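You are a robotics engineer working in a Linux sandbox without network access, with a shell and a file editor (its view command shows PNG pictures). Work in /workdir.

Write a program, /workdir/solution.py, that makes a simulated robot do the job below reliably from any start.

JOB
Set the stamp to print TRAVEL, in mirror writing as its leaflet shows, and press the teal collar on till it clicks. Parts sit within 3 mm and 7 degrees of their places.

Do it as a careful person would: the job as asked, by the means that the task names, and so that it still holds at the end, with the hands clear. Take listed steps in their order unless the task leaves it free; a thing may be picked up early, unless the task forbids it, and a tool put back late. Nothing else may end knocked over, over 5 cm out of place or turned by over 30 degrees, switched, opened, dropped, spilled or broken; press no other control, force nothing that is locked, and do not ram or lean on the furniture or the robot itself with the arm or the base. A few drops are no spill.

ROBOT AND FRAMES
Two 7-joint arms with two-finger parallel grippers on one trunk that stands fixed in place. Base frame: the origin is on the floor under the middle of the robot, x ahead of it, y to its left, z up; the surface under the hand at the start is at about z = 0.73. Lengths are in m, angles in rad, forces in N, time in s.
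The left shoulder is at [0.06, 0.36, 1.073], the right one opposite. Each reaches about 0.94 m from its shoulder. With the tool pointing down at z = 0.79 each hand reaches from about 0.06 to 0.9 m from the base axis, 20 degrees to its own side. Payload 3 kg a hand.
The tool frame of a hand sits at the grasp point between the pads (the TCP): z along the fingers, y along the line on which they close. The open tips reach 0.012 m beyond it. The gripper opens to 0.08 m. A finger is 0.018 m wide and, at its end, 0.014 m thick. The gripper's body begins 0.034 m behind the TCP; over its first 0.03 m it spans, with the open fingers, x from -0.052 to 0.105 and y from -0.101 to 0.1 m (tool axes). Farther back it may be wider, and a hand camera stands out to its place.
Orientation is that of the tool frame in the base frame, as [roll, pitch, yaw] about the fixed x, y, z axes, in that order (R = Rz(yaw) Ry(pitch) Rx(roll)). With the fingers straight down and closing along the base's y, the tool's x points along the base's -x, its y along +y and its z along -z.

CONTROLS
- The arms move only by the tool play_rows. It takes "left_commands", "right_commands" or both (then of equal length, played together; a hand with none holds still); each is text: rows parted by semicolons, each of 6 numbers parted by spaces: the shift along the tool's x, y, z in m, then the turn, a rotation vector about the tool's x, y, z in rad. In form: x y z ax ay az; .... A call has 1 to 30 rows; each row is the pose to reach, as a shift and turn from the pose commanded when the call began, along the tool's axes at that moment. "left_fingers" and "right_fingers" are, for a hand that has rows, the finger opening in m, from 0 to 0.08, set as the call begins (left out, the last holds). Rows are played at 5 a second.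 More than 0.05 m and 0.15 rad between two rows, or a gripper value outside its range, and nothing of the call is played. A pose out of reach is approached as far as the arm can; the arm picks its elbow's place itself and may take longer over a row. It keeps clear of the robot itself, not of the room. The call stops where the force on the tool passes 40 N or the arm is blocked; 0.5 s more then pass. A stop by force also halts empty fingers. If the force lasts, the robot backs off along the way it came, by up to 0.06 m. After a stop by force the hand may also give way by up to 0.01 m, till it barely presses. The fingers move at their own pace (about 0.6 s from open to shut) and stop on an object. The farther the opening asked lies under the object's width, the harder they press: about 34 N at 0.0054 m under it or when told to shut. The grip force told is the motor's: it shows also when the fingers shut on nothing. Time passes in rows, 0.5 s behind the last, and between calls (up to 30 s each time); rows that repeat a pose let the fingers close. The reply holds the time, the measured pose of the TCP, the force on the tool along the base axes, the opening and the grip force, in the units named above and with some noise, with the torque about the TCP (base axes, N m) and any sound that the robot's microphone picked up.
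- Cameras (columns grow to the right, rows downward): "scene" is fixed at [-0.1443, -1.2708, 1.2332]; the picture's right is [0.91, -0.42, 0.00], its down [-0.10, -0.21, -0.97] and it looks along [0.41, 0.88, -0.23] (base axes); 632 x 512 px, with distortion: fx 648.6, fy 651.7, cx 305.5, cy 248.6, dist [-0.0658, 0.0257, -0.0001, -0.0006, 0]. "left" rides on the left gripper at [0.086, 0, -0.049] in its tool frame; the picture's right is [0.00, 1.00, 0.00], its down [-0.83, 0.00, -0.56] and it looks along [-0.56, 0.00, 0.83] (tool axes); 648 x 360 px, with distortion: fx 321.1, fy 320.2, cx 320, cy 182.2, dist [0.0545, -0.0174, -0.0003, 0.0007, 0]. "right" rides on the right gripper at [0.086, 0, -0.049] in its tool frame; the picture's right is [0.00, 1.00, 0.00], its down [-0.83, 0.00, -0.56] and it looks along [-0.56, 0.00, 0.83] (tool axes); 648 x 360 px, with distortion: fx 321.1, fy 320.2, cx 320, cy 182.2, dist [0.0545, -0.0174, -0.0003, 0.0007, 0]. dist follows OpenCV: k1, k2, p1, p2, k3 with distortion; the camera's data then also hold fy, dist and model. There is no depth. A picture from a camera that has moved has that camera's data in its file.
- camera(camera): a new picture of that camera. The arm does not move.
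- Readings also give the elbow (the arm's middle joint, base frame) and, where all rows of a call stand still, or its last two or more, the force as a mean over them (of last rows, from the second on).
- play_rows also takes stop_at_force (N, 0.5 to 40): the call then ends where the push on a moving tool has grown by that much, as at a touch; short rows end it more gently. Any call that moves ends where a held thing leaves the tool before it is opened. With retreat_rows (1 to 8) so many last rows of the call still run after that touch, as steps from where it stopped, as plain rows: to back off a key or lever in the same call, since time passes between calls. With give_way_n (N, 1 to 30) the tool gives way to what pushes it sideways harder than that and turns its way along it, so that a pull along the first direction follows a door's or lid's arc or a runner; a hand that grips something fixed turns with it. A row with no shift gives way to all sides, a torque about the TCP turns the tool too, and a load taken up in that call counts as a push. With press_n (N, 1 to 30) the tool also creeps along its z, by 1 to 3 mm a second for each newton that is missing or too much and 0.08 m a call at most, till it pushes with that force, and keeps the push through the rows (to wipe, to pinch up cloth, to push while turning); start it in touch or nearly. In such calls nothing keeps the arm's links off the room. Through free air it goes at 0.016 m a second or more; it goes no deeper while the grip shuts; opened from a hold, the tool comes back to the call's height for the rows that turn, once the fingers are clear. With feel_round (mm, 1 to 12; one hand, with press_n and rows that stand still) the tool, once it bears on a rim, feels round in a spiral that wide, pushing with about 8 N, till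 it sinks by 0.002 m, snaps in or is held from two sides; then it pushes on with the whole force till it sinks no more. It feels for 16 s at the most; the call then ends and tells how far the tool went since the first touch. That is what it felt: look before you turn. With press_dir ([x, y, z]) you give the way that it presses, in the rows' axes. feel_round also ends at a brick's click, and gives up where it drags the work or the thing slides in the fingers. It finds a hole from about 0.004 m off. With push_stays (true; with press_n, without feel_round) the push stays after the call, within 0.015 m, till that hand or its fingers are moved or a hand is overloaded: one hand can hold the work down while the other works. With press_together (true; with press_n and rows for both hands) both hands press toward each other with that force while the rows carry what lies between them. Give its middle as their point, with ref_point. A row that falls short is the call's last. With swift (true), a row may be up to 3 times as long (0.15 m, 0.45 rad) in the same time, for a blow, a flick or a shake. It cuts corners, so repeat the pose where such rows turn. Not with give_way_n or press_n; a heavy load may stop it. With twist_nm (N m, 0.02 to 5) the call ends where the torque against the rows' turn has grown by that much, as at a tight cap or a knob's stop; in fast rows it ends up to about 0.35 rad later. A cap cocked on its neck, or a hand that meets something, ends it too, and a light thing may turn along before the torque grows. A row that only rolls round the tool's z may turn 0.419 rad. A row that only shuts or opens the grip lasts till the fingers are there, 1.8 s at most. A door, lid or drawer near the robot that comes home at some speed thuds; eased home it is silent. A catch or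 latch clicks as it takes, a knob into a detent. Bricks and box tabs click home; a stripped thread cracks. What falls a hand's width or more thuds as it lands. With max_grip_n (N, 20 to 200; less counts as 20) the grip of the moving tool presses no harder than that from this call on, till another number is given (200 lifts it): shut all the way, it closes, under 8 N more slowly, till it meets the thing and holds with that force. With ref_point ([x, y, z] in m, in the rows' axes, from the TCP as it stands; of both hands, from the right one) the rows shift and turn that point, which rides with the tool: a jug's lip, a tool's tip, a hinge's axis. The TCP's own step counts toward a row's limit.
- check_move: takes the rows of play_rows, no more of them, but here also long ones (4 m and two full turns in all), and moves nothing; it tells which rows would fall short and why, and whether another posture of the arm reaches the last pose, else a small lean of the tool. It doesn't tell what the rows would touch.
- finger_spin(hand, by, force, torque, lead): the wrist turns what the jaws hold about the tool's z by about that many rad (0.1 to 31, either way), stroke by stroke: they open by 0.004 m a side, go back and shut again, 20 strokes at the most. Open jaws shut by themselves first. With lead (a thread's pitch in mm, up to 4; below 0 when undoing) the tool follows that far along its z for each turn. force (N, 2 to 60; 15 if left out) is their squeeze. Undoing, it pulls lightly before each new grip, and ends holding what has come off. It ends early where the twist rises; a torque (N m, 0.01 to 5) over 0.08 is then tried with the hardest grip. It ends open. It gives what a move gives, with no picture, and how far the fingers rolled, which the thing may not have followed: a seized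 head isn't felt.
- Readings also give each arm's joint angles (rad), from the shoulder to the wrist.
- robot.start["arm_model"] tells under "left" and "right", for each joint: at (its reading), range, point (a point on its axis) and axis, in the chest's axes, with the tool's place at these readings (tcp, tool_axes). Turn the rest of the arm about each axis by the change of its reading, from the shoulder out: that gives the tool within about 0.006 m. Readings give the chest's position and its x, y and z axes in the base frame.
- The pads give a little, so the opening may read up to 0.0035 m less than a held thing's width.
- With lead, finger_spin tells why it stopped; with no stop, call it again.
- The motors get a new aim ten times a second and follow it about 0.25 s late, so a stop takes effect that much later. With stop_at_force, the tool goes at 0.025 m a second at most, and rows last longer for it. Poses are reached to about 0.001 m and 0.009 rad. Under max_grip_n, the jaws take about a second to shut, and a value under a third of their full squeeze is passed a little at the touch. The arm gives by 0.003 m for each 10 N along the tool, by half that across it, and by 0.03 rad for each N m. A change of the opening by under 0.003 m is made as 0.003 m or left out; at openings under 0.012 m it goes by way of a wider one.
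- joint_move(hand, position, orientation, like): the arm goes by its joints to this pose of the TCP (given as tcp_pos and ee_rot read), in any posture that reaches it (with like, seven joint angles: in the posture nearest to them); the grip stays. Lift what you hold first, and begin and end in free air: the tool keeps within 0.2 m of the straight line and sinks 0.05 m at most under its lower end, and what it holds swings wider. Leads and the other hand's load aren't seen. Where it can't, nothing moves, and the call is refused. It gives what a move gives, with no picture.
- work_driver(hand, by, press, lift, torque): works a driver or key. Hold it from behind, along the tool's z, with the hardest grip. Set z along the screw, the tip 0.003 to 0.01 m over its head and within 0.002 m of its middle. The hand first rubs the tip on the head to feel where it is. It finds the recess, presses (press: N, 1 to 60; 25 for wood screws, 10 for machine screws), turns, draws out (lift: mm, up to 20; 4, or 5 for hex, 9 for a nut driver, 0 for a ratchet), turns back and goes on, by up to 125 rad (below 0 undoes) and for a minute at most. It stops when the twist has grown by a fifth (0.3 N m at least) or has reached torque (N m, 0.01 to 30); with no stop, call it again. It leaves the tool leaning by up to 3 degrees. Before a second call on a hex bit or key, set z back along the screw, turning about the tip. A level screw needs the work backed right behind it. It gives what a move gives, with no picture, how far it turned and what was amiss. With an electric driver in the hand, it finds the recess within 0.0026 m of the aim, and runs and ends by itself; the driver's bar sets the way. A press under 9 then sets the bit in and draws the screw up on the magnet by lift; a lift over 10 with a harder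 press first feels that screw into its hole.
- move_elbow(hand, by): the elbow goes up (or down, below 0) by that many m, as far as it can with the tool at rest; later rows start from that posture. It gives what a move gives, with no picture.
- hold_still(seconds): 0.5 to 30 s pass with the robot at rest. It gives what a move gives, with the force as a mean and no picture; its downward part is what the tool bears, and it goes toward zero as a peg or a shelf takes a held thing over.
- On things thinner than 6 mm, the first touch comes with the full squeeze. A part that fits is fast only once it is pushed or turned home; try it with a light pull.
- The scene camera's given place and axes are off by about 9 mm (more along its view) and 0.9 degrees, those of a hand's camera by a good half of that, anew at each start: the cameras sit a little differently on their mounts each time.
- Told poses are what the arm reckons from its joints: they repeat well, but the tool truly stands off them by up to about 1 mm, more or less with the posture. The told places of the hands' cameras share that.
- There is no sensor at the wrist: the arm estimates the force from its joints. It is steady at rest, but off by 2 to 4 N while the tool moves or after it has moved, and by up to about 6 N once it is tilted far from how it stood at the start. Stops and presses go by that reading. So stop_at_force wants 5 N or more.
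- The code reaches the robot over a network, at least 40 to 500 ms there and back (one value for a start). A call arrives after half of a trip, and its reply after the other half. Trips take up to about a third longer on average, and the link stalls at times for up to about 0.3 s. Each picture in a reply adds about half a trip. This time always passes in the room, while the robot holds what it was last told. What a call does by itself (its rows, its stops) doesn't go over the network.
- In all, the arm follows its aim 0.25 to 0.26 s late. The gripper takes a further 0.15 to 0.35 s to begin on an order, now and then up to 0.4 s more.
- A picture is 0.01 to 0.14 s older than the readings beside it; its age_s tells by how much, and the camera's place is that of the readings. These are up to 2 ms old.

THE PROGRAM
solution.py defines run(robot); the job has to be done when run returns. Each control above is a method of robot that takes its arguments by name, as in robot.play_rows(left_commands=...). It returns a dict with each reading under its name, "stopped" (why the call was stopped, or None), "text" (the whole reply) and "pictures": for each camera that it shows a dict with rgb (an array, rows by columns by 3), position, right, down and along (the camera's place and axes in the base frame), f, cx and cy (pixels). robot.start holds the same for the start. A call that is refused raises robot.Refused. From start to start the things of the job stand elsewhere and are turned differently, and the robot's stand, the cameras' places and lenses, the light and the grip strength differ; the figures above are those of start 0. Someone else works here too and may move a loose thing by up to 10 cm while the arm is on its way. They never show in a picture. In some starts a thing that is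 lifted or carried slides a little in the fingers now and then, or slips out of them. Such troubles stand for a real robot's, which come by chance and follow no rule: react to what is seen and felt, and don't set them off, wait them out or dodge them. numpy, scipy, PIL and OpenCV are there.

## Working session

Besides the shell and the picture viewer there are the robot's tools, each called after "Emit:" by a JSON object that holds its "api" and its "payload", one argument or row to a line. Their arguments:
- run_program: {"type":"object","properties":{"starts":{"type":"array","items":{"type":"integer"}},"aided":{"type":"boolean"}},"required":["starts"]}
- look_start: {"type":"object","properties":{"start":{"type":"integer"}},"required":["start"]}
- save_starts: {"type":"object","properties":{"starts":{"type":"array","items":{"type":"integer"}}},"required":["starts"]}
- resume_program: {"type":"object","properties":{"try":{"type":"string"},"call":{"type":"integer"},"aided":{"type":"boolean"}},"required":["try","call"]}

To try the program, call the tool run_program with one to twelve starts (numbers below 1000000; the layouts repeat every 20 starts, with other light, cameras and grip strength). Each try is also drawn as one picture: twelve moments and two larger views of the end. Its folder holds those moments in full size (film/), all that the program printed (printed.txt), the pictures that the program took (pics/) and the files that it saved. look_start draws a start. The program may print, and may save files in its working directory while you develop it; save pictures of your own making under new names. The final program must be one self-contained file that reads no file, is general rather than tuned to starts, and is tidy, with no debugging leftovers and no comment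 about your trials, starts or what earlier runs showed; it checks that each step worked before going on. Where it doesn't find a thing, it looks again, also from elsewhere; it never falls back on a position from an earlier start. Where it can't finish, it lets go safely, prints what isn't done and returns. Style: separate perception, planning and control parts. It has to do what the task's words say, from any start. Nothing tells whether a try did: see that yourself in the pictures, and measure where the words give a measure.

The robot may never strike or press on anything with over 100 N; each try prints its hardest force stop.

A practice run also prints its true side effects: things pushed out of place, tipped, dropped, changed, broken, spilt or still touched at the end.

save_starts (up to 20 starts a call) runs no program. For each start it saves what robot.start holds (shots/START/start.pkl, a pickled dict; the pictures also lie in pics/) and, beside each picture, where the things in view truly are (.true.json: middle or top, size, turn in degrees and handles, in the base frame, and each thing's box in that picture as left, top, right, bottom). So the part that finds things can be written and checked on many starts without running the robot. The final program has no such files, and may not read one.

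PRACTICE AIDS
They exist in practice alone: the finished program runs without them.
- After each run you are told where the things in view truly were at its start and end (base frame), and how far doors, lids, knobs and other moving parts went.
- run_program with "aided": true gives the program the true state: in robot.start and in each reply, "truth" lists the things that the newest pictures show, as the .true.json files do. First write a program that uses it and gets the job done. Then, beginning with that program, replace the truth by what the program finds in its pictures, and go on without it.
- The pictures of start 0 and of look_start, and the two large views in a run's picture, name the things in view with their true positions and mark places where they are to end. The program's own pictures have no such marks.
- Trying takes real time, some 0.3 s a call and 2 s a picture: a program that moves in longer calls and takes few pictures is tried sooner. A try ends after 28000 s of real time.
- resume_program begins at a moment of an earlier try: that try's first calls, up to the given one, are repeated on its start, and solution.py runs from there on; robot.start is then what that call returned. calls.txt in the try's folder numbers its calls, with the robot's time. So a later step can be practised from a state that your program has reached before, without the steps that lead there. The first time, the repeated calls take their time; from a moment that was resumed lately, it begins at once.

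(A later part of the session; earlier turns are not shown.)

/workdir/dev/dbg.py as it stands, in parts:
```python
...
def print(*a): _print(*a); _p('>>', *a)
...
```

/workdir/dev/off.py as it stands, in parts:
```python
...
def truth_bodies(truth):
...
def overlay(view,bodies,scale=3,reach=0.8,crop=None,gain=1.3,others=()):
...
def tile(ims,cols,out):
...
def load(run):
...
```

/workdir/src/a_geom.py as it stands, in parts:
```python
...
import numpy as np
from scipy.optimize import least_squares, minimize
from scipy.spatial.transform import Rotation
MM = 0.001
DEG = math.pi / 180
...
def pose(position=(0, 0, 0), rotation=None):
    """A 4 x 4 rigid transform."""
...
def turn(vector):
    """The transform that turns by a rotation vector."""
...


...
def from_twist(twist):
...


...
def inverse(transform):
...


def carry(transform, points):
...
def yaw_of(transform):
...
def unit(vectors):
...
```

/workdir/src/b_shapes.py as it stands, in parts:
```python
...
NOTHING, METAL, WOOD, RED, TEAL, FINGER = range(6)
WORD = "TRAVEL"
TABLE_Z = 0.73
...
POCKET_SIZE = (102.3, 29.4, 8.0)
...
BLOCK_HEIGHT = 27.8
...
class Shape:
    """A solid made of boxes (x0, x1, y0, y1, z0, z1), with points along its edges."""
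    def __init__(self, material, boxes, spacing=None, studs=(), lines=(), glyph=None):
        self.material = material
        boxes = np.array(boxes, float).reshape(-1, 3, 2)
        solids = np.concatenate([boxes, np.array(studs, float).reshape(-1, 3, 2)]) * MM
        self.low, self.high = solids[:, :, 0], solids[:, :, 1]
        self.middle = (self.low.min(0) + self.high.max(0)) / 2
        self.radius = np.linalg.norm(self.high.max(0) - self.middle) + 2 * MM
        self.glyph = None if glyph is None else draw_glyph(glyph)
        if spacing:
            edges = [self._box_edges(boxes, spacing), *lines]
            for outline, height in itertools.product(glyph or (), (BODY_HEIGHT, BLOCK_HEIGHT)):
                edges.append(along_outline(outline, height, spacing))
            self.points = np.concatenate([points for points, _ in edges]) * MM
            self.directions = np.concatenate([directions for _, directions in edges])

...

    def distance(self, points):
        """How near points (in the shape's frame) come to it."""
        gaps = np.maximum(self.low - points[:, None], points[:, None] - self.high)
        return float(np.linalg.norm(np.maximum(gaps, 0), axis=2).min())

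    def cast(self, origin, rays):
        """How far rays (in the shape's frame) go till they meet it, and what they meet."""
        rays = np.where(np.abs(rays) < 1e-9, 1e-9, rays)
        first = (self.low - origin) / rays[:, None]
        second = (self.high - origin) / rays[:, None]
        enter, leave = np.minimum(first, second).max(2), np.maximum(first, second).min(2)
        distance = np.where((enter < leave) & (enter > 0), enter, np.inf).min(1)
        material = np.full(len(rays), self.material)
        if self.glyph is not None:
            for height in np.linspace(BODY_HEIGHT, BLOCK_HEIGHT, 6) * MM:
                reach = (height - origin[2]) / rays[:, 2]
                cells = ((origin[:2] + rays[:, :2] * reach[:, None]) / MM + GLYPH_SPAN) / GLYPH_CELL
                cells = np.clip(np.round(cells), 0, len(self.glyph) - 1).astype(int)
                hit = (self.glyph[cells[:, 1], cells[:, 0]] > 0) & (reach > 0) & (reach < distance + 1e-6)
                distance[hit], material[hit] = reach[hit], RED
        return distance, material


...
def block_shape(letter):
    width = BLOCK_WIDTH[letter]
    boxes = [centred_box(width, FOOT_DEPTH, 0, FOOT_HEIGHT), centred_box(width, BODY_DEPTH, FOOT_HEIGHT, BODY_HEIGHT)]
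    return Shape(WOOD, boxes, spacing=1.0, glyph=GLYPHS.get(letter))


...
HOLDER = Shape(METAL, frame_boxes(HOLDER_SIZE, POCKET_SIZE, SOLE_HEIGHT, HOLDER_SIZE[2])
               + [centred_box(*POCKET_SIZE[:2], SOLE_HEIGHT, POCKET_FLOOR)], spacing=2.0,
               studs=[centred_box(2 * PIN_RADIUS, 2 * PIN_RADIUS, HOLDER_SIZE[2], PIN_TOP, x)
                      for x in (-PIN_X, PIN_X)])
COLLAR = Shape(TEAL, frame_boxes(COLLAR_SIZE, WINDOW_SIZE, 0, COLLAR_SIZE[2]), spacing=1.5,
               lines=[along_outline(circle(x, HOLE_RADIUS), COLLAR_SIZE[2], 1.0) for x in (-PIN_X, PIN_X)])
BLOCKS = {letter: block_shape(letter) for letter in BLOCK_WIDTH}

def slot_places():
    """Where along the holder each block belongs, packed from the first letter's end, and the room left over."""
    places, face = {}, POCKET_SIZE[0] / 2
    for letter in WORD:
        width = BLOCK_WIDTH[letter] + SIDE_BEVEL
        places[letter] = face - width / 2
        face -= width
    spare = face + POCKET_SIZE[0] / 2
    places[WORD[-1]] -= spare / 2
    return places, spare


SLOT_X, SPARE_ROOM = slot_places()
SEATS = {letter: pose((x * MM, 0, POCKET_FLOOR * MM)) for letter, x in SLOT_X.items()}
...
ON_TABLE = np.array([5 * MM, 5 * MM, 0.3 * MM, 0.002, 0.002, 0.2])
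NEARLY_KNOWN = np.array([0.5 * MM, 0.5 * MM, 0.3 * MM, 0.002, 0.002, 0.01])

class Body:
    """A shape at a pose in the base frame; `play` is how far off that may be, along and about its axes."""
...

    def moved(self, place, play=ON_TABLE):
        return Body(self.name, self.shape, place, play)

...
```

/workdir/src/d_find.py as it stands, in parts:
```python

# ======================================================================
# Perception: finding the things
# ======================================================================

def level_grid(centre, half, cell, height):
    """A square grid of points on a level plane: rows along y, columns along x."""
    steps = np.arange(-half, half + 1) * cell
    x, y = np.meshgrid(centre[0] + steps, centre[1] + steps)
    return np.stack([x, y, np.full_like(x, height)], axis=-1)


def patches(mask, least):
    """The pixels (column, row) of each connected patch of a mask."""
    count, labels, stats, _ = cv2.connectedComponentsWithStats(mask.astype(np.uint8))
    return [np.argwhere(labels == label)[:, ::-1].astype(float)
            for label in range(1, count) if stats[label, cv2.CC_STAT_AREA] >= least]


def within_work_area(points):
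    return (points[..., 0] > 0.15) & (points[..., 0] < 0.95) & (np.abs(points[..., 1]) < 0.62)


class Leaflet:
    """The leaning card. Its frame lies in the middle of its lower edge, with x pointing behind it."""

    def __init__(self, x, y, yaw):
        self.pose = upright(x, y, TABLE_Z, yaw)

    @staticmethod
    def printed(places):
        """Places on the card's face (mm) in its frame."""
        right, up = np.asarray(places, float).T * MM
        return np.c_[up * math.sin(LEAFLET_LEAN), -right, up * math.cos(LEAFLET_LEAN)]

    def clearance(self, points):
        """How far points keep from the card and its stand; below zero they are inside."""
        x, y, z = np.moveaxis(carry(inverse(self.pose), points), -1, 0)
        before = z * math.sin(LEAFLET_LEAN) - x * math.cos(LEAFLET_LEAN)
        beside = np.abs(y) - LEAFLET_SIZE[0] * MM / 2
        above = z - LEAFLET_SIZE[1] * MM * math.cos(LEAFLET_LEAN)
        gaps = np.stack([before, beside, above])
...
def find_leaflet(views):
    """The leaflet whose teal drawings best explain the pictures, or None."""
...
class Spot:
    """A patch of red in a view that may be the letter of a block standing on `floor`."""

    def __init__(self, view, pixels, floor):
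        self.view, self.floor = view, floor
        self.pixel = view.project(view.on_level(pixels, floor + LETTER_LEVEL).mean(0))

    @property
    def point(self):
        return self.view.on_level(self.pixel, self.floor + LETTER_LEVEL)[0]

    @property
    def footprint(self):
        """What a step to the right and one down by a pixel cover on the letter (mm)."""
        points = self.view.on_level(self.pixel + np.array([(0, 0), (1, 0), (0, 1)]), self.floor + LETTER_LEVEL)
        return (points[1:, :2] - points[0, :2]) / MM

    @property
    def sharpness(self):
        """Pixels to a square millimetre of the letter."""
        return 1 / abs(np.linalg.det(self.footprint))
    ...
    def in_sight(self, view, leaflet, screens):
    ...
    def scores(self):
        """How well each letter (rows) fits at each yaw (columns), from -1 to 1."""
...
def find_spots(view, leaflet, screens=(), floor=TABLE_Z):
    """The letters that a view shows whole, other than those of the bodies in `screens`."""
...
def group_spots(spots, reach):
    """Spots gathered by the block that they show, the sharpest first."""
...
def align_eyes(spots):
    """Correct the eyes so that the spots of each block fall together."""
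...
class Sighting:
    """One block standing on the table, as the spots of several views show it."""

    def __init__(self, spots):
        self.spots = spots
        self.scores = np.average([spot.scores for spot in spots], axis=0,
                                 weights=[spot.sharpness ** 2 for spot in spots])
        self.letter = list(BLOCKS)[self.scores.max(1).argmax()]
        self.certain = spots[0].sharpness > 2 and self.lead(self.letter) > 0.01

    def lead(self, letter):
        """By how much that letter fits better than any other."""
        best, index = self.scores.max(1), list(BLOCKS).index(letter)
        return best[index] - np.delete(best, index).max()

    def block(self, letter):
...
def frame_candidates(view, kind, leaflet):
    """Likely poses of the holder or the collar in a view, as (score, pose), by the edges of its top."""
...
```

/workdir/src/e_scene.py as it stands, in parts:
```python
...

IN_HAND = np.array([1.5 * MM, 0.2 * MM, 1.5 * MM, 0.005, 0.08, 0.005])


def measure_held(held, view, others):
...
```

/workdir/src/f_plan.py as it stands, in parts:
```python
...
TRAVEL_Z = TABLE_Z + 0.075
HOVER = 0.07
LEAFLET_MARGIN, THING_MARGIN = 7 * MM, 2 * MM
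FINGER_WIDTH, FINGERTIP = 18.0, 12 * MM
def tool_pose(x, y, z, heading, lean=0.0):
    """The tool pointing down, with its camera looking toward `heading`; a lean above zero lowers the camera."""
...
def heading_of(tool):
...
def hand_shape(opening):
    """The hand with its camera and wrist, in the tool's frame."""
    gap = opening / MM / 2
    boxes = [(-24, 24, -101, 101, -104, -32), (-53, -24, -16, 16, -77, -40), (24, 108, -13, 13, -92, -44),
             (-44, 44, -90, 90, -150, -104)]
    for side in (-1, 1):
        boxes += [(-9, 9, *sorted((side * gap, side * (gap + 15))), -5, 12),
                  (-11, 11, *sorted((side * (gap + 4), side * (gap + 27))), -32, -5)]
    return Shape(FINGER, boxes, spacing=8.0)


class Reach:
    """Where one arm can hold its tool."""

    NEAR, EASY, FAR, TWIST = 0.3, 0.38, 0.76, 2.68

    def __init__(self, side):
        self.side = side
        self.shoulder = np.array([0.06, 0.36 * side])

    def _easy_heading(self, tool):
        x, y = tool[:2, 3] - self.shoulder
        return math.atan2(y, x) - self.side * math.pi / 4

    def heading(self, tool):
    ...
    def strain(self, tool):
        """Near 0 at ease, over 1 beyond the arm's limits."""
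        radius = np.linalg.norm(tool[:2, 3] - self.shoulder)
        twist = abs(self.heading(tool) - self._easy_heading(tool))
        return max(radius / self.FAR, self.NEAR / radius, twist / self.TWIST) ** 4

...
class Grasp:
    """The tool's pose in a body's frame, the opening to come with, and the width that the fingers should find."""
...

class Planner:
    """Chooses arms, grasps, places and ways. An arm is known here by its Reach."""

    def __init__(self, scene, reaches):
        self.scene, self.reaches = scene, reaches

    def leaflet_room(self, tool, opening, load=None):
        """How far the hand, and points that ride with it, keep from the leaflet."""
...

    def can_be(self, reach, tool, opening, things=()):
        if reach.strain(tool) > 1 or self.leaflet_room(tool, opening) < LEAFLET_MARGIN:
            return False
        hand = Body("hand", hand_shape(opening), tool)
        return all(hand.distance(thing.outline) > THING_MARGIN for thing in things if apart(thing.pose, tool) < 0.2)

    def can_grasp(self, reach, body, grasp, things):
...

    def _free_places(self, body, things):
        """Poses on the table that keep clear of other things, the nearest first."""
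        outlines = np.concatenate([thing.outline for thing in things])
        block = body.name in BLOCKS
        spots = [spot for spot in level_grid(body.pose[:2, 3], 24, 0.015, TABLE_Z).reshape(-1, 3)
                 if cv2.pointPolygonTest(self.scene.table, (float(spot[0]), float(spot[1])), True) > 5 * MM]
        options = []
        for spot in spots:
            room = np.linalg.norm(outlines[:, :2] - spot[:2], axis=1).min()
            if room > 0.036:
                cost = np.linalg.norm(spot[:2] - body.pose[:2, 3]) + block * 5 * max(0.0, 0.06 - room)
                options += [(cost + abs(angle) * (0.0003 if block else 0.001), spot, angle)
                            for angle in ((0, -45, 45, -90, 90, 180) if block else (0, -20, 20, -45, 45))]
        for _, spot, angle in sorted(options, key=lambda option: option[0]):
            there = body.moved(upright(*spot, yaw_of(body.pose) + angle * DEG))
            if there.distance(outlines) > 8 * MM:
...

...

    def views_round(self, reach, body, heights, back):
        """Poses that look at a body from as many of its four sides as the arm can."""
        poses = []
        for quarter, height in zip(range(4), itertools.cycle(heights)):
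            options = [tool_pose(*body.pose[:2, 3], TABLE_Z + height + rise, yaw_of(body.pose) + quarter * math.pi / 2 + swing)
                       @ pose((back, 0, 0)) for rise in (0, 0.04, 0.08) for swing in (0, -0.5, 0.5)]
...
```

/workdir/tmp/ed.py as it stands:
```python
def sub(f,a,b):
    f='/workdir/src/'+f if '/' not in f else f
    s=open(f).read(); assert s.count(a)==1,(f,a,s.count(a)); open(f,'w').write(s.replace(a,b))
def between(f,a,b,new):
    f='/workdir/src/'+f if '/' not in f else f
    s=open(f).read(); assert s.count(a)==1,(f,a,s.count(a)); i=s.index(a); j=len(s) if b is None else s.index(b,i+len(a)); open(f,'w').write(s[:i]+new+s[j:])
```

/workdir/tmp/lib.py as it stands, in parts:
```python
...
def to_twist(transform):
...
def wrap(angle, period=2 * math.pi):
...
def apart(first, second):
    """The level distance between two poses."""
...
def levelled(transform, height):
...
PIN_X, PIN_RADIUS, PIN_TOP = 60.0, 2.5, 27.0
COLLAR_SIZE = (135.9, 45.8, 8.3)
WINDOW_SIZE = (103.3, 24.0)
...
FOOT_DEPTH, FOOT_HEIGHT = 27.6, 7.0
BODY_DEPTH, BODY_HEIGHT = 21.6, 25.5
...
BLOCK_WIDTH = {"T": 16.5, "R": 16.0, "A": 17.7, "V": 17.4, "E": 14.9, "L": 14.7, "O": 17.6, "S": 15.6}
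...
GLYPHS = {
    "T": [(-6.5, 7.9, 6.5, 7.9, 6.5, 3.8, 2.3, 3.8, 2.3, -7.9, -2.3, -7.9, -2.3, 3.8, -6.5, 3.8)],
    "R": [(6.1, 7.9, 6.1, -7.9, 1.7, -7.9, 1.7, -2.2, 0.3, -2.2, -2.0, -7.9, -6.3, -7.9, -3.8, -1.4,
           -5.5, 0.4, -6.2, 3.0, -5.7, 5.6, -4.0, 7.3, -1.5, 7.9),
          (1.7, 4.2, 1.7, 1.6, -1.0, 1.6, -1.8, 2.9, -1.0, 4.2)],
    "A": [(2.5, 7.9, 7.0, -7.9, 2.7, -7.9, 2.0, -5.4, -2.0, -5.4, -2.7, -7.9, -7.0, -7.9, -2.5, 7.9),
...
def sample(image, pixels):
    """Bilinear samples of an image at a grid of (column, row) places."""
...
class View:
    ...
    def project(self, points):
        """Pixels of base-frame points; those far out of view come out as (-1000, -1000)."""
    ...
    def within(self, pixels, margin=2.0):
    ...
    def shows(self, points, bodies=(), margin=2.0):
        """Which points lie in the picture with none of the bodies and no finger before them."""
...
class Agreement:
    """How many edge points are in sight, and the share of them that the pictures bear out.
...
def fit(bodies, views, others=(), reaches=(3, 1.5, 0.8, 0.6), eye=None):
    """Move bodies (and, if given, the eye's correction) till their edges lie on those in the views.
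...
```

View /workdir/tmp/a.png

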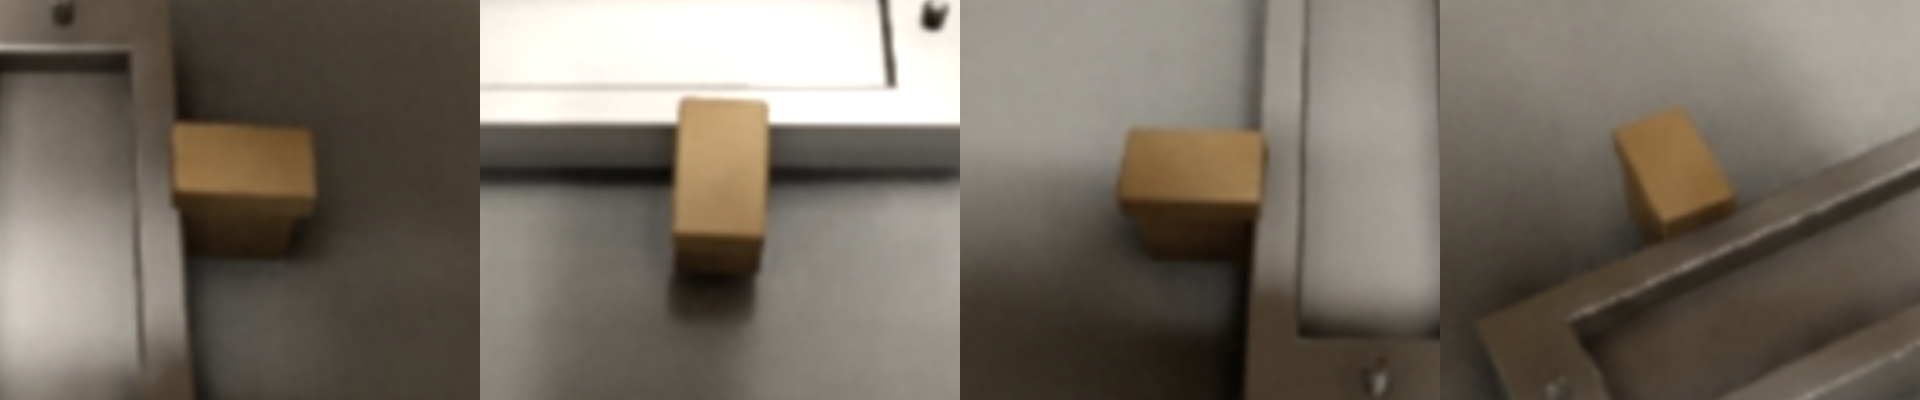

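```bash
cd /workdir && cp -r src tmp/src_ctx3 && cat > tmp/e1.py <<'E'
import sys; sys.path.insert(0,'/workdir/tmp')
from ed import *
sub('a_geom.py','from scipy.optimize import','from scipy import ndimage\nfrom scipy.optimize import')
between('b_shapes.py','    def distance(self, points):\n        """How near','    def cast',
'''    def gaps(self, points):
        """How far points (in the shape's frame) are from it."""
        gaps = np.maximum(self.low - points[:, None], points[:, None] - self.high)
        return np.linalg.norm(np.maximum(gaps, 0), axis=2).min(1)

''')
sub('b_shapes.py','''    def distance(self, points):
        return self.shape.distance(carry(inverse(self.pose), points))
''','''    def gaps(self, points):
        return self.shape.gaps(carry(inverse(self.pose), points))

    def distance(self, points):
        return float(self.gaps(points).min())
''')
sub('b_shapes.py','''        self.radius = np.linalg''','''        self.corners = np.array([corner for solid in solids for corner in itertools.product(*solid)])
        self.radius = np.linalg''')
sub('b_shapes.py','''    def moved(self''','''    @property
    def lowest(self):
        """The height of its lowest corner over the table."""
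        return float(carry(self.pose, self.shape.corners)[:, 2].min()) - TABLE_Z

    def moved(self''')
sub('b_shapes.py','''    return Shape(WOOD, boxes, spacing=1.0, glyph=GLYPHS.get(letter))''','''    return Shape(WOOD, boxes, spacing=1.0, glyph=GLYPHS[letter])''')
sub('b_shapes.py','''        self.corners = np.array([corner for solid in solids for corner in itertools.product(*solid)])
''','''        self.corners = np.array([corner for solid in solids for corner in itertools.product(*solid)])
        if glyph:
            face = np.reshape(glyph[0], (-1, 2))
            self.corners = np.r_[self.corners, np.c_[face, np.full(len(face), BLOCK_HEIGHT)] * MM]
''')
sub('b_shapes.py','''

def slot_places():
    """Where along the holder each block belongs, packed from the first letter's end, and the room left over."""''','''SHAPES = {**BLOCKS, "holder": HOLDER, "collar": COLLAR}


def slot_places():
    """Where along the holder each block belongs: packed from the first letter's end, the last one midway in what is left."""''')
sub('b_shapes.py','''    spare = face + POCKET_SIZE[0] / 2
    places[WORD[-1]] -= spare / 2
    return places, spare
''','''    places[WORD[-1]] -= (face + POCKET_SIZE[0] / 2) / 2
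    return places
''')
sub('b_shapes.py','SLOT_X, SPARE_ROOM =','SLOT_X =')
sub('b_shapes.py','''NEARLY_KNOWN =''','''ANYHOW = np.array([3 * MM, 3 * MM, 3 * MM, 0.1, 0.1, 0.1])
NEARLY_KNOWN =''')
open('/workdir/src/d_find.py','a').write('''

def colour_masks(view, material):
    """How plainly (0 to 1) each pixel has the colour of a wooden or a teal part, and how plainly it is red."""
    if material == TEAL:
        return np.clip((view.tealness - 0.15) / 0.2, 0, 1), np.zeros_like(view.redness)
    red = np.clip((view.redness - 0.12) / 0.2, 0, 1)
    return np.maximum(np.clip((view.woodiness - np.median(view.woodiness) - 0.2) / 0.2, 0, 1), red), red


def has_colour(met, material):
    return (met == material) | (met == RED) & (material == WOOD)


def find_lumps(shape, centre, reach, views, known, leaflet):
    """The middles of lumps near a place that have the shape's colour and are no known body, the largest first."""
    cell = 5 * MM
    grid = np.stack([level_grid(centre, int(reach / cell), cell, TABLE_Z + height * MM) for height in range(4, 53, 8)])
    votes = np.zeros(grid.shape[:-1])
    for view in views:
        shown = view.within(view.project(grid)) & within_work_area(grid)
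        points = grid[shown]
        distance, met = view.cast(unit(points - view.origin), known)
        clear = distance > np.linalg.norm(points - view.origin, axis=1)
        mask = colour_masks(view, shape.material)[0]
        columns, rows = np.round(view.project(points)).astype(int).T
        votes[shown] += clear * np.where(mask[rows, columns] > 0.3, ~has_colour(met, shape.material), -1.5)
    solid = (votes >= 1.5) & (leaflet.clearance(grid) > 0)
    labels, count = ndimage.label(ndimage.binary_dilation(solid, iterations=1 if shape.material == WOOD else 4))
    lumps = [grid[solid & (labels == label)] for label in range(1, count + 1)]
    lumps = [lump for lump in lumps if len(lump) > 12 and np.ptp(lump, axis=0).max() < 3 * shape.radius]
    return [lump.mean(0) for lump in sorted(lumps, key=len, reverse=True)]


class Silhouette:
    """What one view shows round a place: its colours, and the known bodies along the same rays."""

    def __init__(self, view, shape, middle, known):
        self.origin, self.shape = view.origin, shape
        cell = view.focal[0] * (shape.radius + 6 * MM) / np.linalg.norm(middle - self.origin) / 18
        pixels = level_grid(view.project(middle), 18, cell, 0)[..., :2].reshape(-1, 2)
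        pixels = pixels[view.within(pixels)]
        rays = view.rays(pixels)
        distance, met = view.cast(rays, known)
        usable = met != FINGER
        self.rays, self.distance, self.met = rays[usable], distance[usable], met[usable]
        self.coloured, self.red = (sample(mask, pixels[None])[0][usable] for mask in colour_masks(view, shape.material))

    def mismatch(self, place=None):
        """How many rays have another colour than they would with the shape at that pose, or without it."""
        met = self.met
        if place is not None:
            distance, own = self.shape.cast(carry(inverse(place), self.origin), self.rays @ place[:3, :3])
            met = np.where(distance < self.distance, own, met)
        return np.abs(has_colour(met, self.shape.material) - self.coloured).sum() + np.abs((met == RED) - self.red).sum()


def find_stray(name, middle, views, known):
    """The part lying anyhow round a place, or None if it doesn't explain the colours there."""
    shape = SHAPES[name]
    views = [view for view in views if view.within(view.project(middle))]
    silhouettes = [Silhouette(view, shape, middle, known) for view in views]

    def posed(start, twist):
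        return pose(middle) @ from_twist(twist) @ start @ pose(-shape.middle)

    def mismatch(place):
        sunk = max(0.0, -Body(name, shape, place).lowest - MM) / MM
        return sum(silhouette.mismatch(place) for silhouette in silhouettes) + 10 * sunk ** 2

    starts = []
    for up in itertools.product((-1, 0, 1), repeat=3):
        if 0 < np.abs(up).sum() < 3:
            rest = pose(rotation=Rotation.align_vectors([(0, 0, 1)], [up])[0].as_matrix())
            options = [turn((0, 0, yaw * DEG)) @ rest for yaw in range(0, 360, 15)]
            starts.append(min(((mismatch(posed(start, np.zeros(6))), start) for start in options), key=lambda pair: pair[0]))
    simplex = np.vstack([np.zeros(6), np.diag([4 * MM] * 3 + [0.2] * 3)])
    found = []
    for _, start in sorted(starts, key=lambda pair: pair[0])[:8]:
        result = minimize(lambda twist: mismatch(posed(start, twist)), np.zeros(6), method="Nelder-Mead",
                          options={"initial_simplex": simplex, "maxfev": 160})
        body = Body(name, shape, posed(start, result.x), ANYHOW)
        fit([body], views, known)
        found.append((mismatch(body.pose), body))
    least, best = min(found, key=lambda pair: pair[0])
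    unexplained = sum(silhouette.mismatch() for silhouette in silhouettes)
    return best if unexplained - least > 0.4 * (mismatch(best.pose) if 0 else unexplained - 0 * least) else None
''')
E
python3 tmp/e1.py && cat > tmp/v2.py <<'E'
import sys; sys.path.insert(0,'/workdir/dev')
from off import *
V,B,leaf,eyes,L=load('/workdir/runs/014_start124')
vs=V[17:21]
eyes['left'].correction=L[17][6]
known=[b for k,b in B.items() if k!='T']
lf=Leaflet(*leaf[:2,3],yaw_of(leaf))
t=time.time()
lumps=find_lumps(BLOCKS['T'],(0.45,0.17),0.25,vs,known,lf); print([l*1000 for l in lumps],time.time()-t)
b=find_stray('T',lumps[0],vs,known); print(time.time()-t)
print(b.pose, b.middle*1000,b.lowest)
tile([overlay(v,[b],scale=4,crop=((0.484,0.208,0.744),480,400),others=known) for v in vs],4,'/workdir/tmp/a.png')
E
python3 tmp/v2.py
```

```text
[array([483.06, 207.65, 749.27])] 0.16814637184143066
4.647690057754517
[[ 1.    0.02  0.01  0.48]
 [ 0.02 -1.   -0.02  0.21]
 [ 0.01  0.02 -1.    0.76]
 [ 0.    0.    0.    1.  ]] [483.57 207.45 744.38] -0.0008288586598990122
```

```bash
cd /workdir && cat > tmp/e2.py <<'E'
import sys; sys.path.insert(0,'/workdir/tmp')
from ed import *
between('d_find.py','class Silhouette:',None,'''class Silhouette:
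    """The colours that one view shows round a place, and how far the known bodies fail to explain them."""

    def __init__(self, view, shape, middle, known):
        self.origin, self.shape = view.origin, shape
        cell = view.focal[0] * (shape.radius + 6 * MM) / np.linalg.norm(middle - self.origin) / 18
        pixels = level_grid(view.project(middle), 18, cell, 0)[..., :2].reshape(-1, 2)
        pixels = pixels[view.within(pixels)]
        self.rays = view.rays(pixels)
        self.screens, met = view.cast(self.rays, known)
        self.coloured, self.red = (sample(mask, pixels[None])[0] for mask in colour_masks(view, shape.material))
        self.unexplained = self._mismatch(met) * (met != FINGER)

    def _mismatch(self, met):
        return np.abs(has_colour(met, self.shape.material) - self.coloured) + np.abs((met == RED) - self.red)

    def gain(self, place):
        """By how many rays the shape at that pose explains the colours better, and how many rays meet it."""
        distance, met = self.shape.cast(carry(inverse(place), self.origin), self.rays @ place[:3, :3])
        first = distance < self.screens
        return np.array([(self.unexplained - self._mismatch(met))[first].sum(), first.sum()])


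def find_stray(name, middle, views, known):
    """The part lying anyhow round a place, or None if it doesn't explain the colours there."""
    shape = SHAPES[name]
    views = [view for view in views if view.within(view.project(middle))]
    silhouettes = [Silhouette(view, shape, middle, known) for view in views]

    def posed(attitude, twist=np.zeros(6)):
        return pose(middle) @ from_twist(twist) @ attitude @ pose(-shape.middle)

    def misfit(place):
        sunk = max(0.0, -Body(name, shape, place).lowest - MM) / MM
        return 10 * sunk ** 2 - sum(silhouette.gain(place)[0] for silhouette in silhouettes)

    attitudes = []
    for up in itertools.product((-1, 0, 1), repeat=3):
        if 0 < np.abs(up).sum() < 3:
            rest = pose(rotation=Rotation.align_vectors([(0, 0, 1)], [up])[0].as_matrix())
            attitudes.append(min((turn((0, 0, yaw * DEG)) @ rest for yaw in range(0, 360, 15)),
                                 key=lambda attitude: misfit(posed(attitude))))
    options = {"initial_simplex": np.vstack([np.zeros(6), np.diag([4 * MM] * 3 + [0.2] * 3)]), "maxfev": 160}
    found = []
    for attitude in sorted(attitudes, key=lambda attitude: misfit(posed(attitude)))[:9]:
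        twist = minimize(lambda twist: misfit(posed(attitude, twist)), np.zeros(6), method="Nelder-Mead", options=options).x
        found.append(Body(name, shape, posed(attitude, twist), ANYHOW))
        fit(found[-1:], views, known)
    best = min(found, key=lambda body: misfit(body.pose))
    gain, rays = sum((silhouette.gain(best.pose) for silhouette in silhouettes), np.zeros(2))
    return best if gain > 0.45 * max(rays, 150) else None
''')

# ---- planning
sub('f_plan.py','''             (-44, 44, -90, 90, -150, -104)]''','''             (-44, 44, -90, 90, -150, -104), (-62, 62, -62, 62, -280, -150)]''')
sub('f_plan.py','''    def _easy_heading(self, tool):
        x, y = tool[:2, 3] - self.shoulder
        return math.atan2(y, x) - self.side * math.pi / 4
''','''    def bearing(self, point):
        x, y = point[:2] - self.shoulder
        return math.atan2(y, x)

    def _easy_heading(self, tool):
        return self.bearing(tool[:3, 3]) - self.side * math.pi / 4
''')
sub('f_plan.py','''        radius = np.linalg.norm(tool[:2, 3] - self.shoulder)
        twist''','''        radius = np.linalg.norm(carry(tool, (0, 0, -self.WRIST))[:2] - self.shoulder)
        twist''')
sub('f_plan.py','NEAR, EASY, FAR, TWIST = 0.3, 0.38, 0.76, 2.68','NEAR, EASY, FAR, TWIST, WRIST = 0.3, 0.38, 0.76, 2.68, 0.207')
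sub('f_plan.py','''        x, y = tool[:2, 3] - self.shoulder
        bearing, out, up = math.atan2(y, x), math.hypot(x, y) - 0.088, tool[2, 3] + 0.207 - 1.073
''','''        bearing = self.bearing(tool[:3, 3])
        out, up = np.linalg.norm(tool[:2, 3] - self.shoulder) - 0.088, tool[2, 3] + self.WRIST - 1.073
''')
sub('f_plan.py','''class Planner:''','''LEANS = np.array([-46, -35, -22, -10, 0, 10, 18, 26]) * DEG
PAD = np.array([(x, 0, z) for x in (-7, 0, 7) for z in (-2, 2, 6, 10)]) * MM


def handles(name):
    """Where the fingers can close on a part that lies anyhow: a middle, the part's axis and its widths there (mm)."""
    if name in BLOCKS:
        return [((0, 0, 14), 0, BLOCK_WIDTH[name], BLOCK_WIDTH[name]), ((0, 0, 19), 1, BODY_DEPTH, FOOT_DEPTH),
                ((0, 0, 14), 2, BODY_HEIGHT, BLOCK_HEIGHT)]
    bar = (COLLAR_SIZE[0] - WINDOW_SIZE[0]) / 2
    return ([((x, 0, 4), 1, COLLAR_SIZE[1], COLLAR_SIZE[1]) for x in (0, -35, 35)]
            + [((x, 0, 4), 0, bar, bar) for x in (-PIN_X, PIN_X)])


def stray_grasps(body):
    """Grasps of a part that lies anyhow, each with the part as the fingers will have squared it, and its lean."""
    for (middle, axis, least, most), way in itertools.product(handles(body.name), (1, -1)):
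        middle, closing = carry(body.pose, np.multiply(middle, MM)), way * body.pose[:3, axis]
        if abs(closing[2]) > 0.6:
            continue
        level = unit(closing * (1, 1, 0))
        squaring = unit(np.cross(closing, level)) * math.asin(abs(closing[2]))
        squared = body.moved(pose(middle) @ turn(squaring) @ pose(-middle) @ body.pose)
        opening = round((most + 13 + 20 * abs(closing[2])) * MM, 3)
        for lean, rise in itertools.product(LEANS, range(0, 17, 2)):
            tool = tool_pose(*middle + (0, 0, rise * MM), math.atan2(-level[0], level[1]), lean) @ pose((0, 0, -4 * MM))
            covered = np.mean(squared.gaps(carry(tool, PAD + (0, (least / 2 - 1) * MM, 0))) == 0)
            if covered > 0.2:
                yield squared, Grasp(inverse(squared.pose) @ tool, opening, ((least - 3) * MM, (most + 2) * MM),
                                     2 * (1 - covered) + 6 * abs(closing[2]) + abs(lean) / 2), lean


def turnings(body, grasp, lean):
    """Leans with which a grasped part can be put down, each with a cost that counts the turns still needed.

    The hand can't lean through a whole quarter turn, so the part may be let go on an edge and rock into place.
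    """
    up = grasp.tool[2, :3]
    across = abs(up[1]) > 0.9
    reference = grasp.tool[0, :3] if across else up
    steady = 21 * DEG if abs(grasp.tool[1, 1]) > 0.9 else 32 * DEG
    for quarters in (0, 1, -1, 2):
        wanted = wrap(math.atan2(reference[0], -reference[2]) + quarters * math.pi / 2)
        possible = float(np.clip(wanted, LEANS[0], LEANS[-1]))
        needed = 1.5 if across else abs(quarters) if body.name in BLOCKS else quarters % 2 * 3
        if abs(wanted - possible) < steady:
            yield possible, 10 * needed + 4 * abs(wanted - possible) + abs(possible - lean) / 2


class Planner:''')
sub('f_plan.py','''    def can_be(self, reach, tool, opening, things=()):
        if reach.strain(tool) > 1 or self.leaflet_room(tool, opening) < LEAFLET_MARGIN:
            return False
        hand = Body("hand", hand_shape(opening), tool)
        return all(hand.distance(thing.outline) > THING_MARGIN for thing in things if apart(thing.pose, tool) < 0.2)
''','''    def can_be(self, reach, tool, opening, things=(), margin=THING_MARGIN):
        hand = Body("hand", hand_shape(opening), tool)
        if reach.strain(tool) > 1 or hand.lowest < MM or self.leaflet_room(tool, opening) < LEAFLET_MARGIN:
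            return False
        return all(hand.distance(thing.outline) > margin for thing in things if apart(thing.pose, tool) < 0.25)
''')
sub('f_plan.py','''    def _free_places(self, body, things):
        """Poses on the table that keep clear of other things, the nearest first."""
        outlines = np.concatenate([thing.outline for thing in things])
        block = body.name in BLOCKS
        spots = [spot for spot in level_grid(body.pose[:2, 3], 24, 0.015, TABLE_Z).reshape(-1, 3)
                 if cv2.pointPolygonTest(self.scene.table, (float(spot[0]), float(spot[1])), True) > 5 * MM]
        options = []
        for spot in spots:
            room = np.linalg.norm(outlines[:, :2] - spot[:2], axis=1).min()
            if room > 0.036:
                cost = np.linalg.norm(spot[:2] - body.pose[:2, 3]) + block * 5 * max(0.0, 0.06 - room)
                options += [(cost + abs(angle) * (0.0003 if block else 0.001), spot, angle)
                            for angle in ((0, -45, 45, -90, 90, 180) if block else (0, -20, 20, -45, 45))]
        for''','''    def _free_spots(self, body, outlines):
        """Points of the table that no outline comes near, each with its distance from a body and the room round it."""
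        for spot in level_grid(body.pose[:2, 3], 36, 0.015, TABLE_Z).reshape(-1, 3):
            if self.scene.inside(spot) > 5 * MM:
                room = np.linalg.norm(outlines[:, :2] - spot[:2], axis=1).min()
                if room > 0.036:
                    yield spot, np.linalg.norm(spot[:2] - body.pose[:2, 3]), room

    def _free_places(self, body, things):
        """Poses on the table that keep clear of other things, the nearest first."""
        outlines = np.concatenate([thing.outline for thing in things])
        block = body.name in BLOCKS
        options = []
        for spot, distance, room in self._free_spots(body, outlines):
            cost = distance + block * 5 * max(0.0, 0.06 - room)
            options += [(cost + abs(angle) * (0.0003 if block else 0.001), spot, angle)
                        for angle in ((0, -45, 45, -90, 90, 180) if block else (0, -20, 20, -45, 45))]
        for''')
sub('f_plan.py','''    def views_round(self, reach, body, heights, back):
        """Poses that look at a body from as many of its four sides as the arm can."""
        poses = []
        for quarter, height in zip(range(4), itertools.cycle(heights)):
            options = [tool_pose(*body.pose[:2, 3], TABLE_Z + height + rise, yaw_of(body.pose) + quarter * math.pi / 2 + swing)''',
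'''    def righting(self, stray, favourite):
        """How to bring a stray part a step nearer to standing on the table: arm, squared part, grasp and new pose."""
        things = self.scene.things(without=stray)
        options = [(grasp.cost + cost + reach.strain(body.pose @ grasp.tool) + (reach is not favourite),
                    reach, body, grasp, lean, last)
                   for body, grasp, lean in stray_grasps(stray) for last, cost in turnings(body, grasp, lean)
                   for reach in self.reaches]
        tried = 0
        for _, reach, body, grasp, lean, last in sorted(options, key=lambda option: option[0]):
            if tried < 8 and self._can_retrieve(reach, body.pose @ grasp.tool, grasp.opening, lean, stray, things):
                place = self.clearing(reach, body, grasp, last, things)
                if place is not None:
                    return reach, body, grasp, place
                tried += 1
        return None

    def _can_retrieve(self, reach, tool, opening, lean, stray, things):
        """Whether the hand can come along its fingers to that pose. It leans far only toward or from the shoulder."""
        if abs(lean) > 25 * DEG and abs(wrap(heading_of(tool) - reach.bearing(tool[:3, 3]), math.pi)) > 40 * DEG:
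            return False
        return all(self.can_be(reach, tool @ pose((0, 0, -back)), opening, [stray, *things], MM)
                   for back in (0, 0.015, APPROACH))

    def clearing(self, reach, body, grasp, lean, things):
        """A pose on the table for a part held with that lean, where there is room to lean the hand to and fro."""
        outlines = np.concatenate([thing.outline for thing in things])
        across = math.pi / 2 * (abs(grasp.tool[2, 1]) > 0.9)
        spots = sorted(self._free_spots(body, outlines), key=lambda option: option[1] + 5 * max(0.0, 0.07 - option[2]))
        for (spot, _, _), swing in itertools.product(spots, (0, -0.4, 0.4)):
            heading = reach.bearing(spot) + swing
            if not all(self.can_be(reach, tool_pose(*spot[:2], TABLE_Z + 0.017, heading, limit), 0.04, things, 9 * MM)
                       for limit in LEANS[[0, -1]]):
                continue
            there = body.moved(tool_pose(*spot, heading - reach.side * across, lean) @ inverse(grasp.tool))
            there.pose = pose((*(spot - there.middle)[:2], -there.lowest)) @ there.pose
            if there.distance(outlines) > 12 * MM and self.can_be(reach, there.pose @ grasp.tool, grasp.opening, things):
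                return there.pose
        return None

    def views_round(self, reach, place, heights, back):
        """Poses that look at a place from as many of its four sides as the arm can."""
        poses = []
        for quarter, height in zip(range(4), itertools.cycle(heights)):
            options = [tool_pose(*place[:2, 3], TABLE_Z + height + rise, yaw_of(place) + quarter * math.pi / 2 + swing)''')
sub('f_plan.py','HOVER = 0.07\n','HOVER, APPROACH = 0.07, 0.035\n')
E
python3 tmp/e2.py; cat dev/t11.py
```

```text
from off import *
# the planner on all true layouts
for s in range(20):
    B,lf=layout(s);sc=Scene();sc.leaflet=lf;sc.holder=B['holder'];sc.collar=B['collar']
    loose={k:b for k,b in B.items() if len(k)==1}
    class Sg:
        def __init__(s,b): s.b=b;s.letter=b.name
        def block(s,l): return s.b
    sc.table=cv2.convexHull(np.float32([b.pose[:2,3] for b in B.values()]))
    R=[Reach(1),Reach(-1)];P=Planner(sc,R);fav=R[1];out=[];t0=time.time();nm=lambda r:'LR'[R.index(r)]
    for name in SEATS:
        for k in range(4):
            sc.sightings=[Sg(b) for b in loose.values()];part=sc.collar if name=='collar' else loose[name]
            plan=P.workable(sc.holder) and P.setting(part,fav)
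            if plan:
                fav=plan[0];out.append(name[0]+nm(fav).lower());sc.seated.append(name);loose.pop(name,0)
                if P.route(fav,part.pose@plan[1].tool,P.staging(fav,name,plan[1],sc.holder),.03,part.moved(inverse(plan[1].tool)).outline) is None: out.append('NOROUTE')
                break
            b=part if P.workable(sc.holder) else sc.holder
            plan=P.shifting(b,fav)
            if plan is None: out.append('[FAIL %s]'%b.name);break
            fav=plan[0];out.append('[%s %s c%.1f %.0fmm %.0fd]'%(b.name,nm(fav),plan[1].cost,apart(b.pose,plan[2])*1000,angle_between(b.pose,plan[2])/DEG))
            if P.route(fav,b.pose@plan[1].tool,plan[2]@plan[1].tool,.03) is None: out.append('NOROUTE')
            b.pose=plan[2]
    print(s,' '.join(out),'%.1fs'%(time.time()-t0),flush=True)
```

```bash
cd /workdir && cat > tmp/e3.py <<'E'
import sys; sys.path.insert(0,'/workdir/tmp')
from ed import *
sub('f_plan.py','math.atan2(reference[0], -reference[2])','math.atan2(-reference[0], -reference[2])')
between('d_find.py','    def __init__(self, spots):\n        self.spots = spots','    def lead(','''    def __init__(self, spots):
        """The spots come sharpest first. It is `trusted` where views from two places agree on it."""
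        self.spots = spots[:3]
        self.scores = np.average([spot.scores for spot in self.spots], axis=0,
                                 weights=[spot.sharpness ** 2 for spot in self.spots])
        self.letter = list(BLOCKS)[self.scores.max(1).argmax()]
        self.certain = spots[0].sharpness > 2 and self.lead(self.letter) > 0.01
        self.trusted = self.scores.max() > 0.93 and any(
            np.linalg.norm(spot.point - spots[0].point) < 5 * MM
            and np.linalg.norm(spot.view.origin - spots[0].view.origin) > 0.05 for spot in spots)

''')
open('/workdir/src/e_scene.py','w').write('''

# ======================================================================
# Perception: what is known of the table
# ======================================================================

class Scene:
    """The things of the job as last seen.

    `seated` names the parts that are in the holder; `strays` holds those that neither are nor stand on the table.
    `table` outlines the area where the things stood at first, which is thus known to be table.
    """

    def __init__(self):
        self.leaflet = self.holder = self.collar = self.table = None
        self.spots, self.sightings, self.seated, self.strays = [], [], [], {}

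    def inside(self, point):
        """How far a point lies within the known table; below zero, outside it."""
        return cv2.pointPolygonTest(self.table, (float(point[0]), float(point[1])), True)

    def seated_parts(self, holder=None):
        holder = holder or self.holder
        return [Body(name, SHAPES[name], holder.pose @ SEATS[name], NEARLY_KNOWN) for name in self.seated]

    def things(self, without=None, doubtful=True):
        """All known bodies but one, with or without the blocks that only one view has shown."""
        name = without and without.name
        bodies = [sighting.block(sighting.letter) for sighting in self.sightings if doubtful or sighting.trusted]
        if name in BLOCKS:
            bodies = [body for body in bodies if np.linalg.norm(body.middle - without.middle) > 12 * MM]
        bodies += [body for body in (self.holder, self.collar, *self.strays.values()) if body and body.name != name]
        return bodies + (self.seated_parts() if name != "holder" else [])

    def loose(self, name, doubtful=True):
        """The likeliest place of a part that stands on the table, or None."""
        if name == "collar":
            return self.collar
        possible = [sighting for sighting in self.sightings if sighting.letter == name and sighting.trusted]
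        if doubtful:
            possible += [sighting for sighting in self.sightings if (sighting.letter == name or not sighting.certain)
                         and self.inside(sighting.spots[0].point) > -0.15]
        best = max(possible, key=lambda sighting: sighting.lead(name), default=None)
        return best.block(name) if best and best.lead(name) > -0.05 else None

    def _keep(self, spots):
        self.spots = spots
        self.sightings = [Sighting(group) for group in group_spots(spots, 10 * MM)]

    def _screens(self, held=None):
        """The bodies whose letters are not those of blocks on the table."""
        return self.seated_parts() + list(self.strays.values()) + ([held] if held else [])

    def forget(self, body):
        if body.name in self.strays:
            del self.strays[body.name]
        elif body.name in BLOCKS:
            self._keep([spot for spot in self.spots if np.linalg.norm(spot.point - body.middle) > 20 * MM])
        elif body.name == "collar":
            self.collar = None

    def take_survey(self, views):
        """Start afresh from views of the whole table. The first survey also corrects the eyes."""
        first, self.strays = self.table is None, {}
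        self.leaflet = find_leaflet(views) or self.leaflet
        if first:
            align_eyes([spot for view in views for spot in find_spots(view, self.leaflet)])
            self.leaflet = find_leaflet(views)
        self.search("holder", views)
        self.collar = None if "collar" in self.seated else self._find_frame("collar", views)
        self._keep([spot for view in views for spot in find_spots(view, self.leaflet, self._screens())])
        places = [body.pose[:2, 3] for body in self.things(doubtful=False)]
        if first and len(places) > 4 and self.holder and self.leaflet:
            self.table = cv2.convexHull(np.float32(places))

    def note(self, view, held=None):
        """Take in the blocks that a view shows, and drop those that it shows to be gone."""
        screens = self._screens(held)
        fresh = find_spots(view, self.leaflet, screens)

        def stale(spot):
            seen_again = any(np.linalg.norm(spot.point - other.point) < 4 * MM for other in fresh)
            return (not seen_again and np.linalg.norm(spot.point - view.origin) < 0.3
                    and spot.in_sight(view, self.leaflet, screens))

        self._keep([spot for spot in self.spots if not stale(spot)] + fresh)

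    def measure(self, body, view, held=None):
        """The body where a close view shows it, if that is where it was thought to be; otherwise None."""
        found = body.moved(levelled(body.pose, TABLE_Z), ON_TABLE if body.name in BLOCKS else NEARLY_KNOWN)
        others = self.things(without=body) + ([held] if held else [])
        parts = self.seated_parts(body) if body.name == "holder" else []
        agreement = sum(fit([found, *parts], [view], others), Agreement())
        if agreement.merit < 0.38 or agreement.count < 80 or apart(found.pose, body.pose) > 5 * MM:
            return None
        found.pose = levelled(found.pose, found.pose[2, 3])
        if body.name not in BLOCKS:
            setattr(self, body.name, found)
        return found

    def search(self, name, views, held=None):
        """Find a thing anew that stands on the table, from views that have been noted."""
        if name in BLOCKS:
            return self.loose(name, doubtful=False)
        found = self._find_frame(name, views, held)
        if found:
            setattr(self, name, found)
        return found

    def _find_frame(self, name, views, held=None):
        shape, candidates = SHAPES[name], []
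        for _, place in sorted((candidate for view in views for candidate in frame_candidates(view, shape, self.leaflet)),
                               key=lambda candidate: -candidate[0]):
            if all(apart(place, other) > 4 * MM or abs(wrap(yaw_of(place) - yaw_of(other), math.pi)) > 0.07
                   for other in candidates):
                candidates.append(place)
        filled = shape is HOLDER and self.seated
        others = list(self.strays.values()) + ([held] if held else [])
        best, best_merit = None, 0.38
        for place, flip in itertools.product(candidates[:6], (0, math.pi) if filled else (0,)):
            body = Body(name, shape, place @ turn((0, 0, flip)))
            shown = [view.shows(body.outline).mean() / np.linalg.norm(view.origin - body.middle) for view in views]
            nearest = [views[index] for index in np.argsort(shown)[::-1][:3]]
            agreement, = fit([body], nearest, others)
            if filled:
                agreement = sum(fit([body, *self.seated_parts(body)], nearest, others), Agreement())
            if agreement.merit > best_merit and agreement.count > 200:
                best, best_merit = body.moved(levelled(body.pose, TABLE_Z)), agreement.merit
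        return best

    def lumps(self, name, views, centre, reach):
        """Places within reach of a centre where a part may lie that doesn't stand on the table."""
        found = find_lumps(SHAPES[name], centre, reach, views, self.things(doubtful=False), self.leaflet)
        return [middle for middle in found if self.inside(middle) > -0.25]

    def search_stray(self, name, near, views):
        """Find how a part lies that close views show near a place."""
        for middle in self.lumps(name, views, near, SHAPES[name].radius + 0.025)[:1]:
            stray = find_stray(name, middle, views, self.things(doubtful=False))
            if stray:
                self.strays[name] = stray
                self._keep([spot for sighting in self.sightings for spot in sighting.spots
                            if sighting.trusted or np.linalg.norm(spot.point - stray.middle) > 0.06])
        return self.strays.get(name)

    def misplaced(self, views):
        """The names of the seated parts that the views show not to sit as they should."""
        parts = [part.moved(part.pose, SEATED) for part in self.seated_parts()]
        wrong = []
        for part, agreement in zip(parts, fit(parts, views, [self.holder], reaches=(2.5, 1.5, 0.8, 0.6))):
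            offset = to_twist(inverse(self.holder.pose @ SEATS[part.name]) @ part.pose)
            share = agreement.letter if part.name in BLOCKS else agreement.share
            if share < 0.6 or np.abs(offset[:3]).max() > 1.8 * MM:
                wrong.append(part.name)
        return wrong

    def unseat(self, name):
        """Count a part, and those that were set after it, as strays; returns that part."""
        index = self.seated.index(name)
        parts, self.seated = self.seated_parts()[index:], self.seated[:index]
        self.strays.update((part.name, part) for part in parts)
        return parts[0]


def measure_held(held, view, others):
    """The held body where a view shows it, or None if it isn't seen near the expected pose."""
    found = held.moved(held.pose, IN_HAND)
    agreement, = fit([found], [view], others, reaches=(4, 3, 1.5, 0.8, 0.6))
    return found if agreement.share > 0.5 else None
''')
sub('b_shapes.py','''NEARLY_KNOWN =''','''IN_HAND = np.array([1.5 * MM, 0.2 * MM, 1.5 * MM, 0.005, 0.08, 0.005])
SEATED = np.array([1.5 * MM, 0.5 * MM, 0.5 * MM, 0.002, 0.002, 0.01])
NEARLY_KNOWN =''')
E
python3 tmp/e3.py; cat > tmp/v3.py <<'E'
import sys; sys.path.insert(0,'/workdir/dev')
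from off import *
# in-hand fits of blocks and inspections, against truth
for run in sorted(glob.glob('/workdir/runs/01[1234]_*')):
    if '124' in run: continue
    V,B,leaf,eyes,L=load(run); T={}; out=[]; ins=[]; prev=None; seated=[]
    for i,(v,e) in enumerate(zip(V,L)):
        if len(e)<9: break
        v.eye.correction=e[6]; T.update(truth_bodies(e[4] or []))
        if e[7] and e[7][0] in BLOCKS and e[8] is not None:
            n=e[7][0]; held=Body(n,BLOCKS[n],e[2]@e[7][1]); H=Body('holder',HOLDER,e[8])
            oth=[H]+[Body(k,BLOCKS[k],H.pose@SEATS[k]) for k in WORD[:WORD.index(n)]]
            r=[]
            for pp in (0.08,0.004):
                f=held.moved(held.pose,np.array([1.5*MM,.2*MM,1.5*MM,.005,pp,.005])); a,=fit([f],[v],oth,reaches=(4,3,1.5,.8,.6)); tw=to_twist(inverse(held.pose)@f.pose)*1000
                r.append('%.2f %4.1f %4.1f %3.0f'%(a.share,tw[0],tw[2],tw[4]))
            out.append(n+' '+' / '.join(r))
        if prev and not e[7] and e[8] is not None and apart(e[2],e[8])<0.03:
            sc=Scene(); sc.holder=Body('holder',HOLDER,e[8]); sc.seated=list(SEATS)[:list(SEATS).index(prev)+1]
            ok=sc.measure(sc.holder,v)
            parts=[p.moved(p.pose,SEATED) for p in sc.seated_parts()]; ag=fit(parts,[v],[sc.holder],reaches=(2.5,1.5,.8,.6))
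            Ht=T['holder'].pose
            if abs(wrap(yaw_of(Ht)-yaw_of(sc.holder.pose)))>1: Ht=Ht@turn((0,0,math.pi))
            ins.append(('ok ' if ok else 'NO ')+' '.join('%s %.2f[%.1f %.1f %.1f|%.1f]'%(p.name[0],a.letter if p.name in BLOCKS else a.share,*(to_twist(inverse(sc.holder.pose@SEATS[p.name])@p.pose)[:3]*1000),(inverse(Ht@SEATS[p.name])@T[p.name].pose)[0,3]*1000) for p,a in zip(parts,ag) if p.name==prev or (a.letter<.7 and p.name in BLOCKS)))
        prev=e[7] and e[7][0]
    print(run[-12:]); print('  '+'  ||  '.join(out)); print('  '+' ; '.join(ins))
E
python3 tmp/v3.py
```

```text
Traceback (most recent call last):
  File "/workdir/tmp/v3.py", line 6, in <module>
    V,B,leaf,eyes,L=load(run); T={}; out=[]; ins=[]; prev=None; seated=[]
                    ~~~~^^^^^
  File "/workdir/dev/off.py", line 40, in load
    L=pickle.load(open(run+'/log.pkl','rb'))
                  ~~~~^^^^^^^^^^^^^^^^^^^^^
FileNotFoundError: [Errno 2] No such file or directory: '/workdir/runs/011_start135/log.pkl'
```

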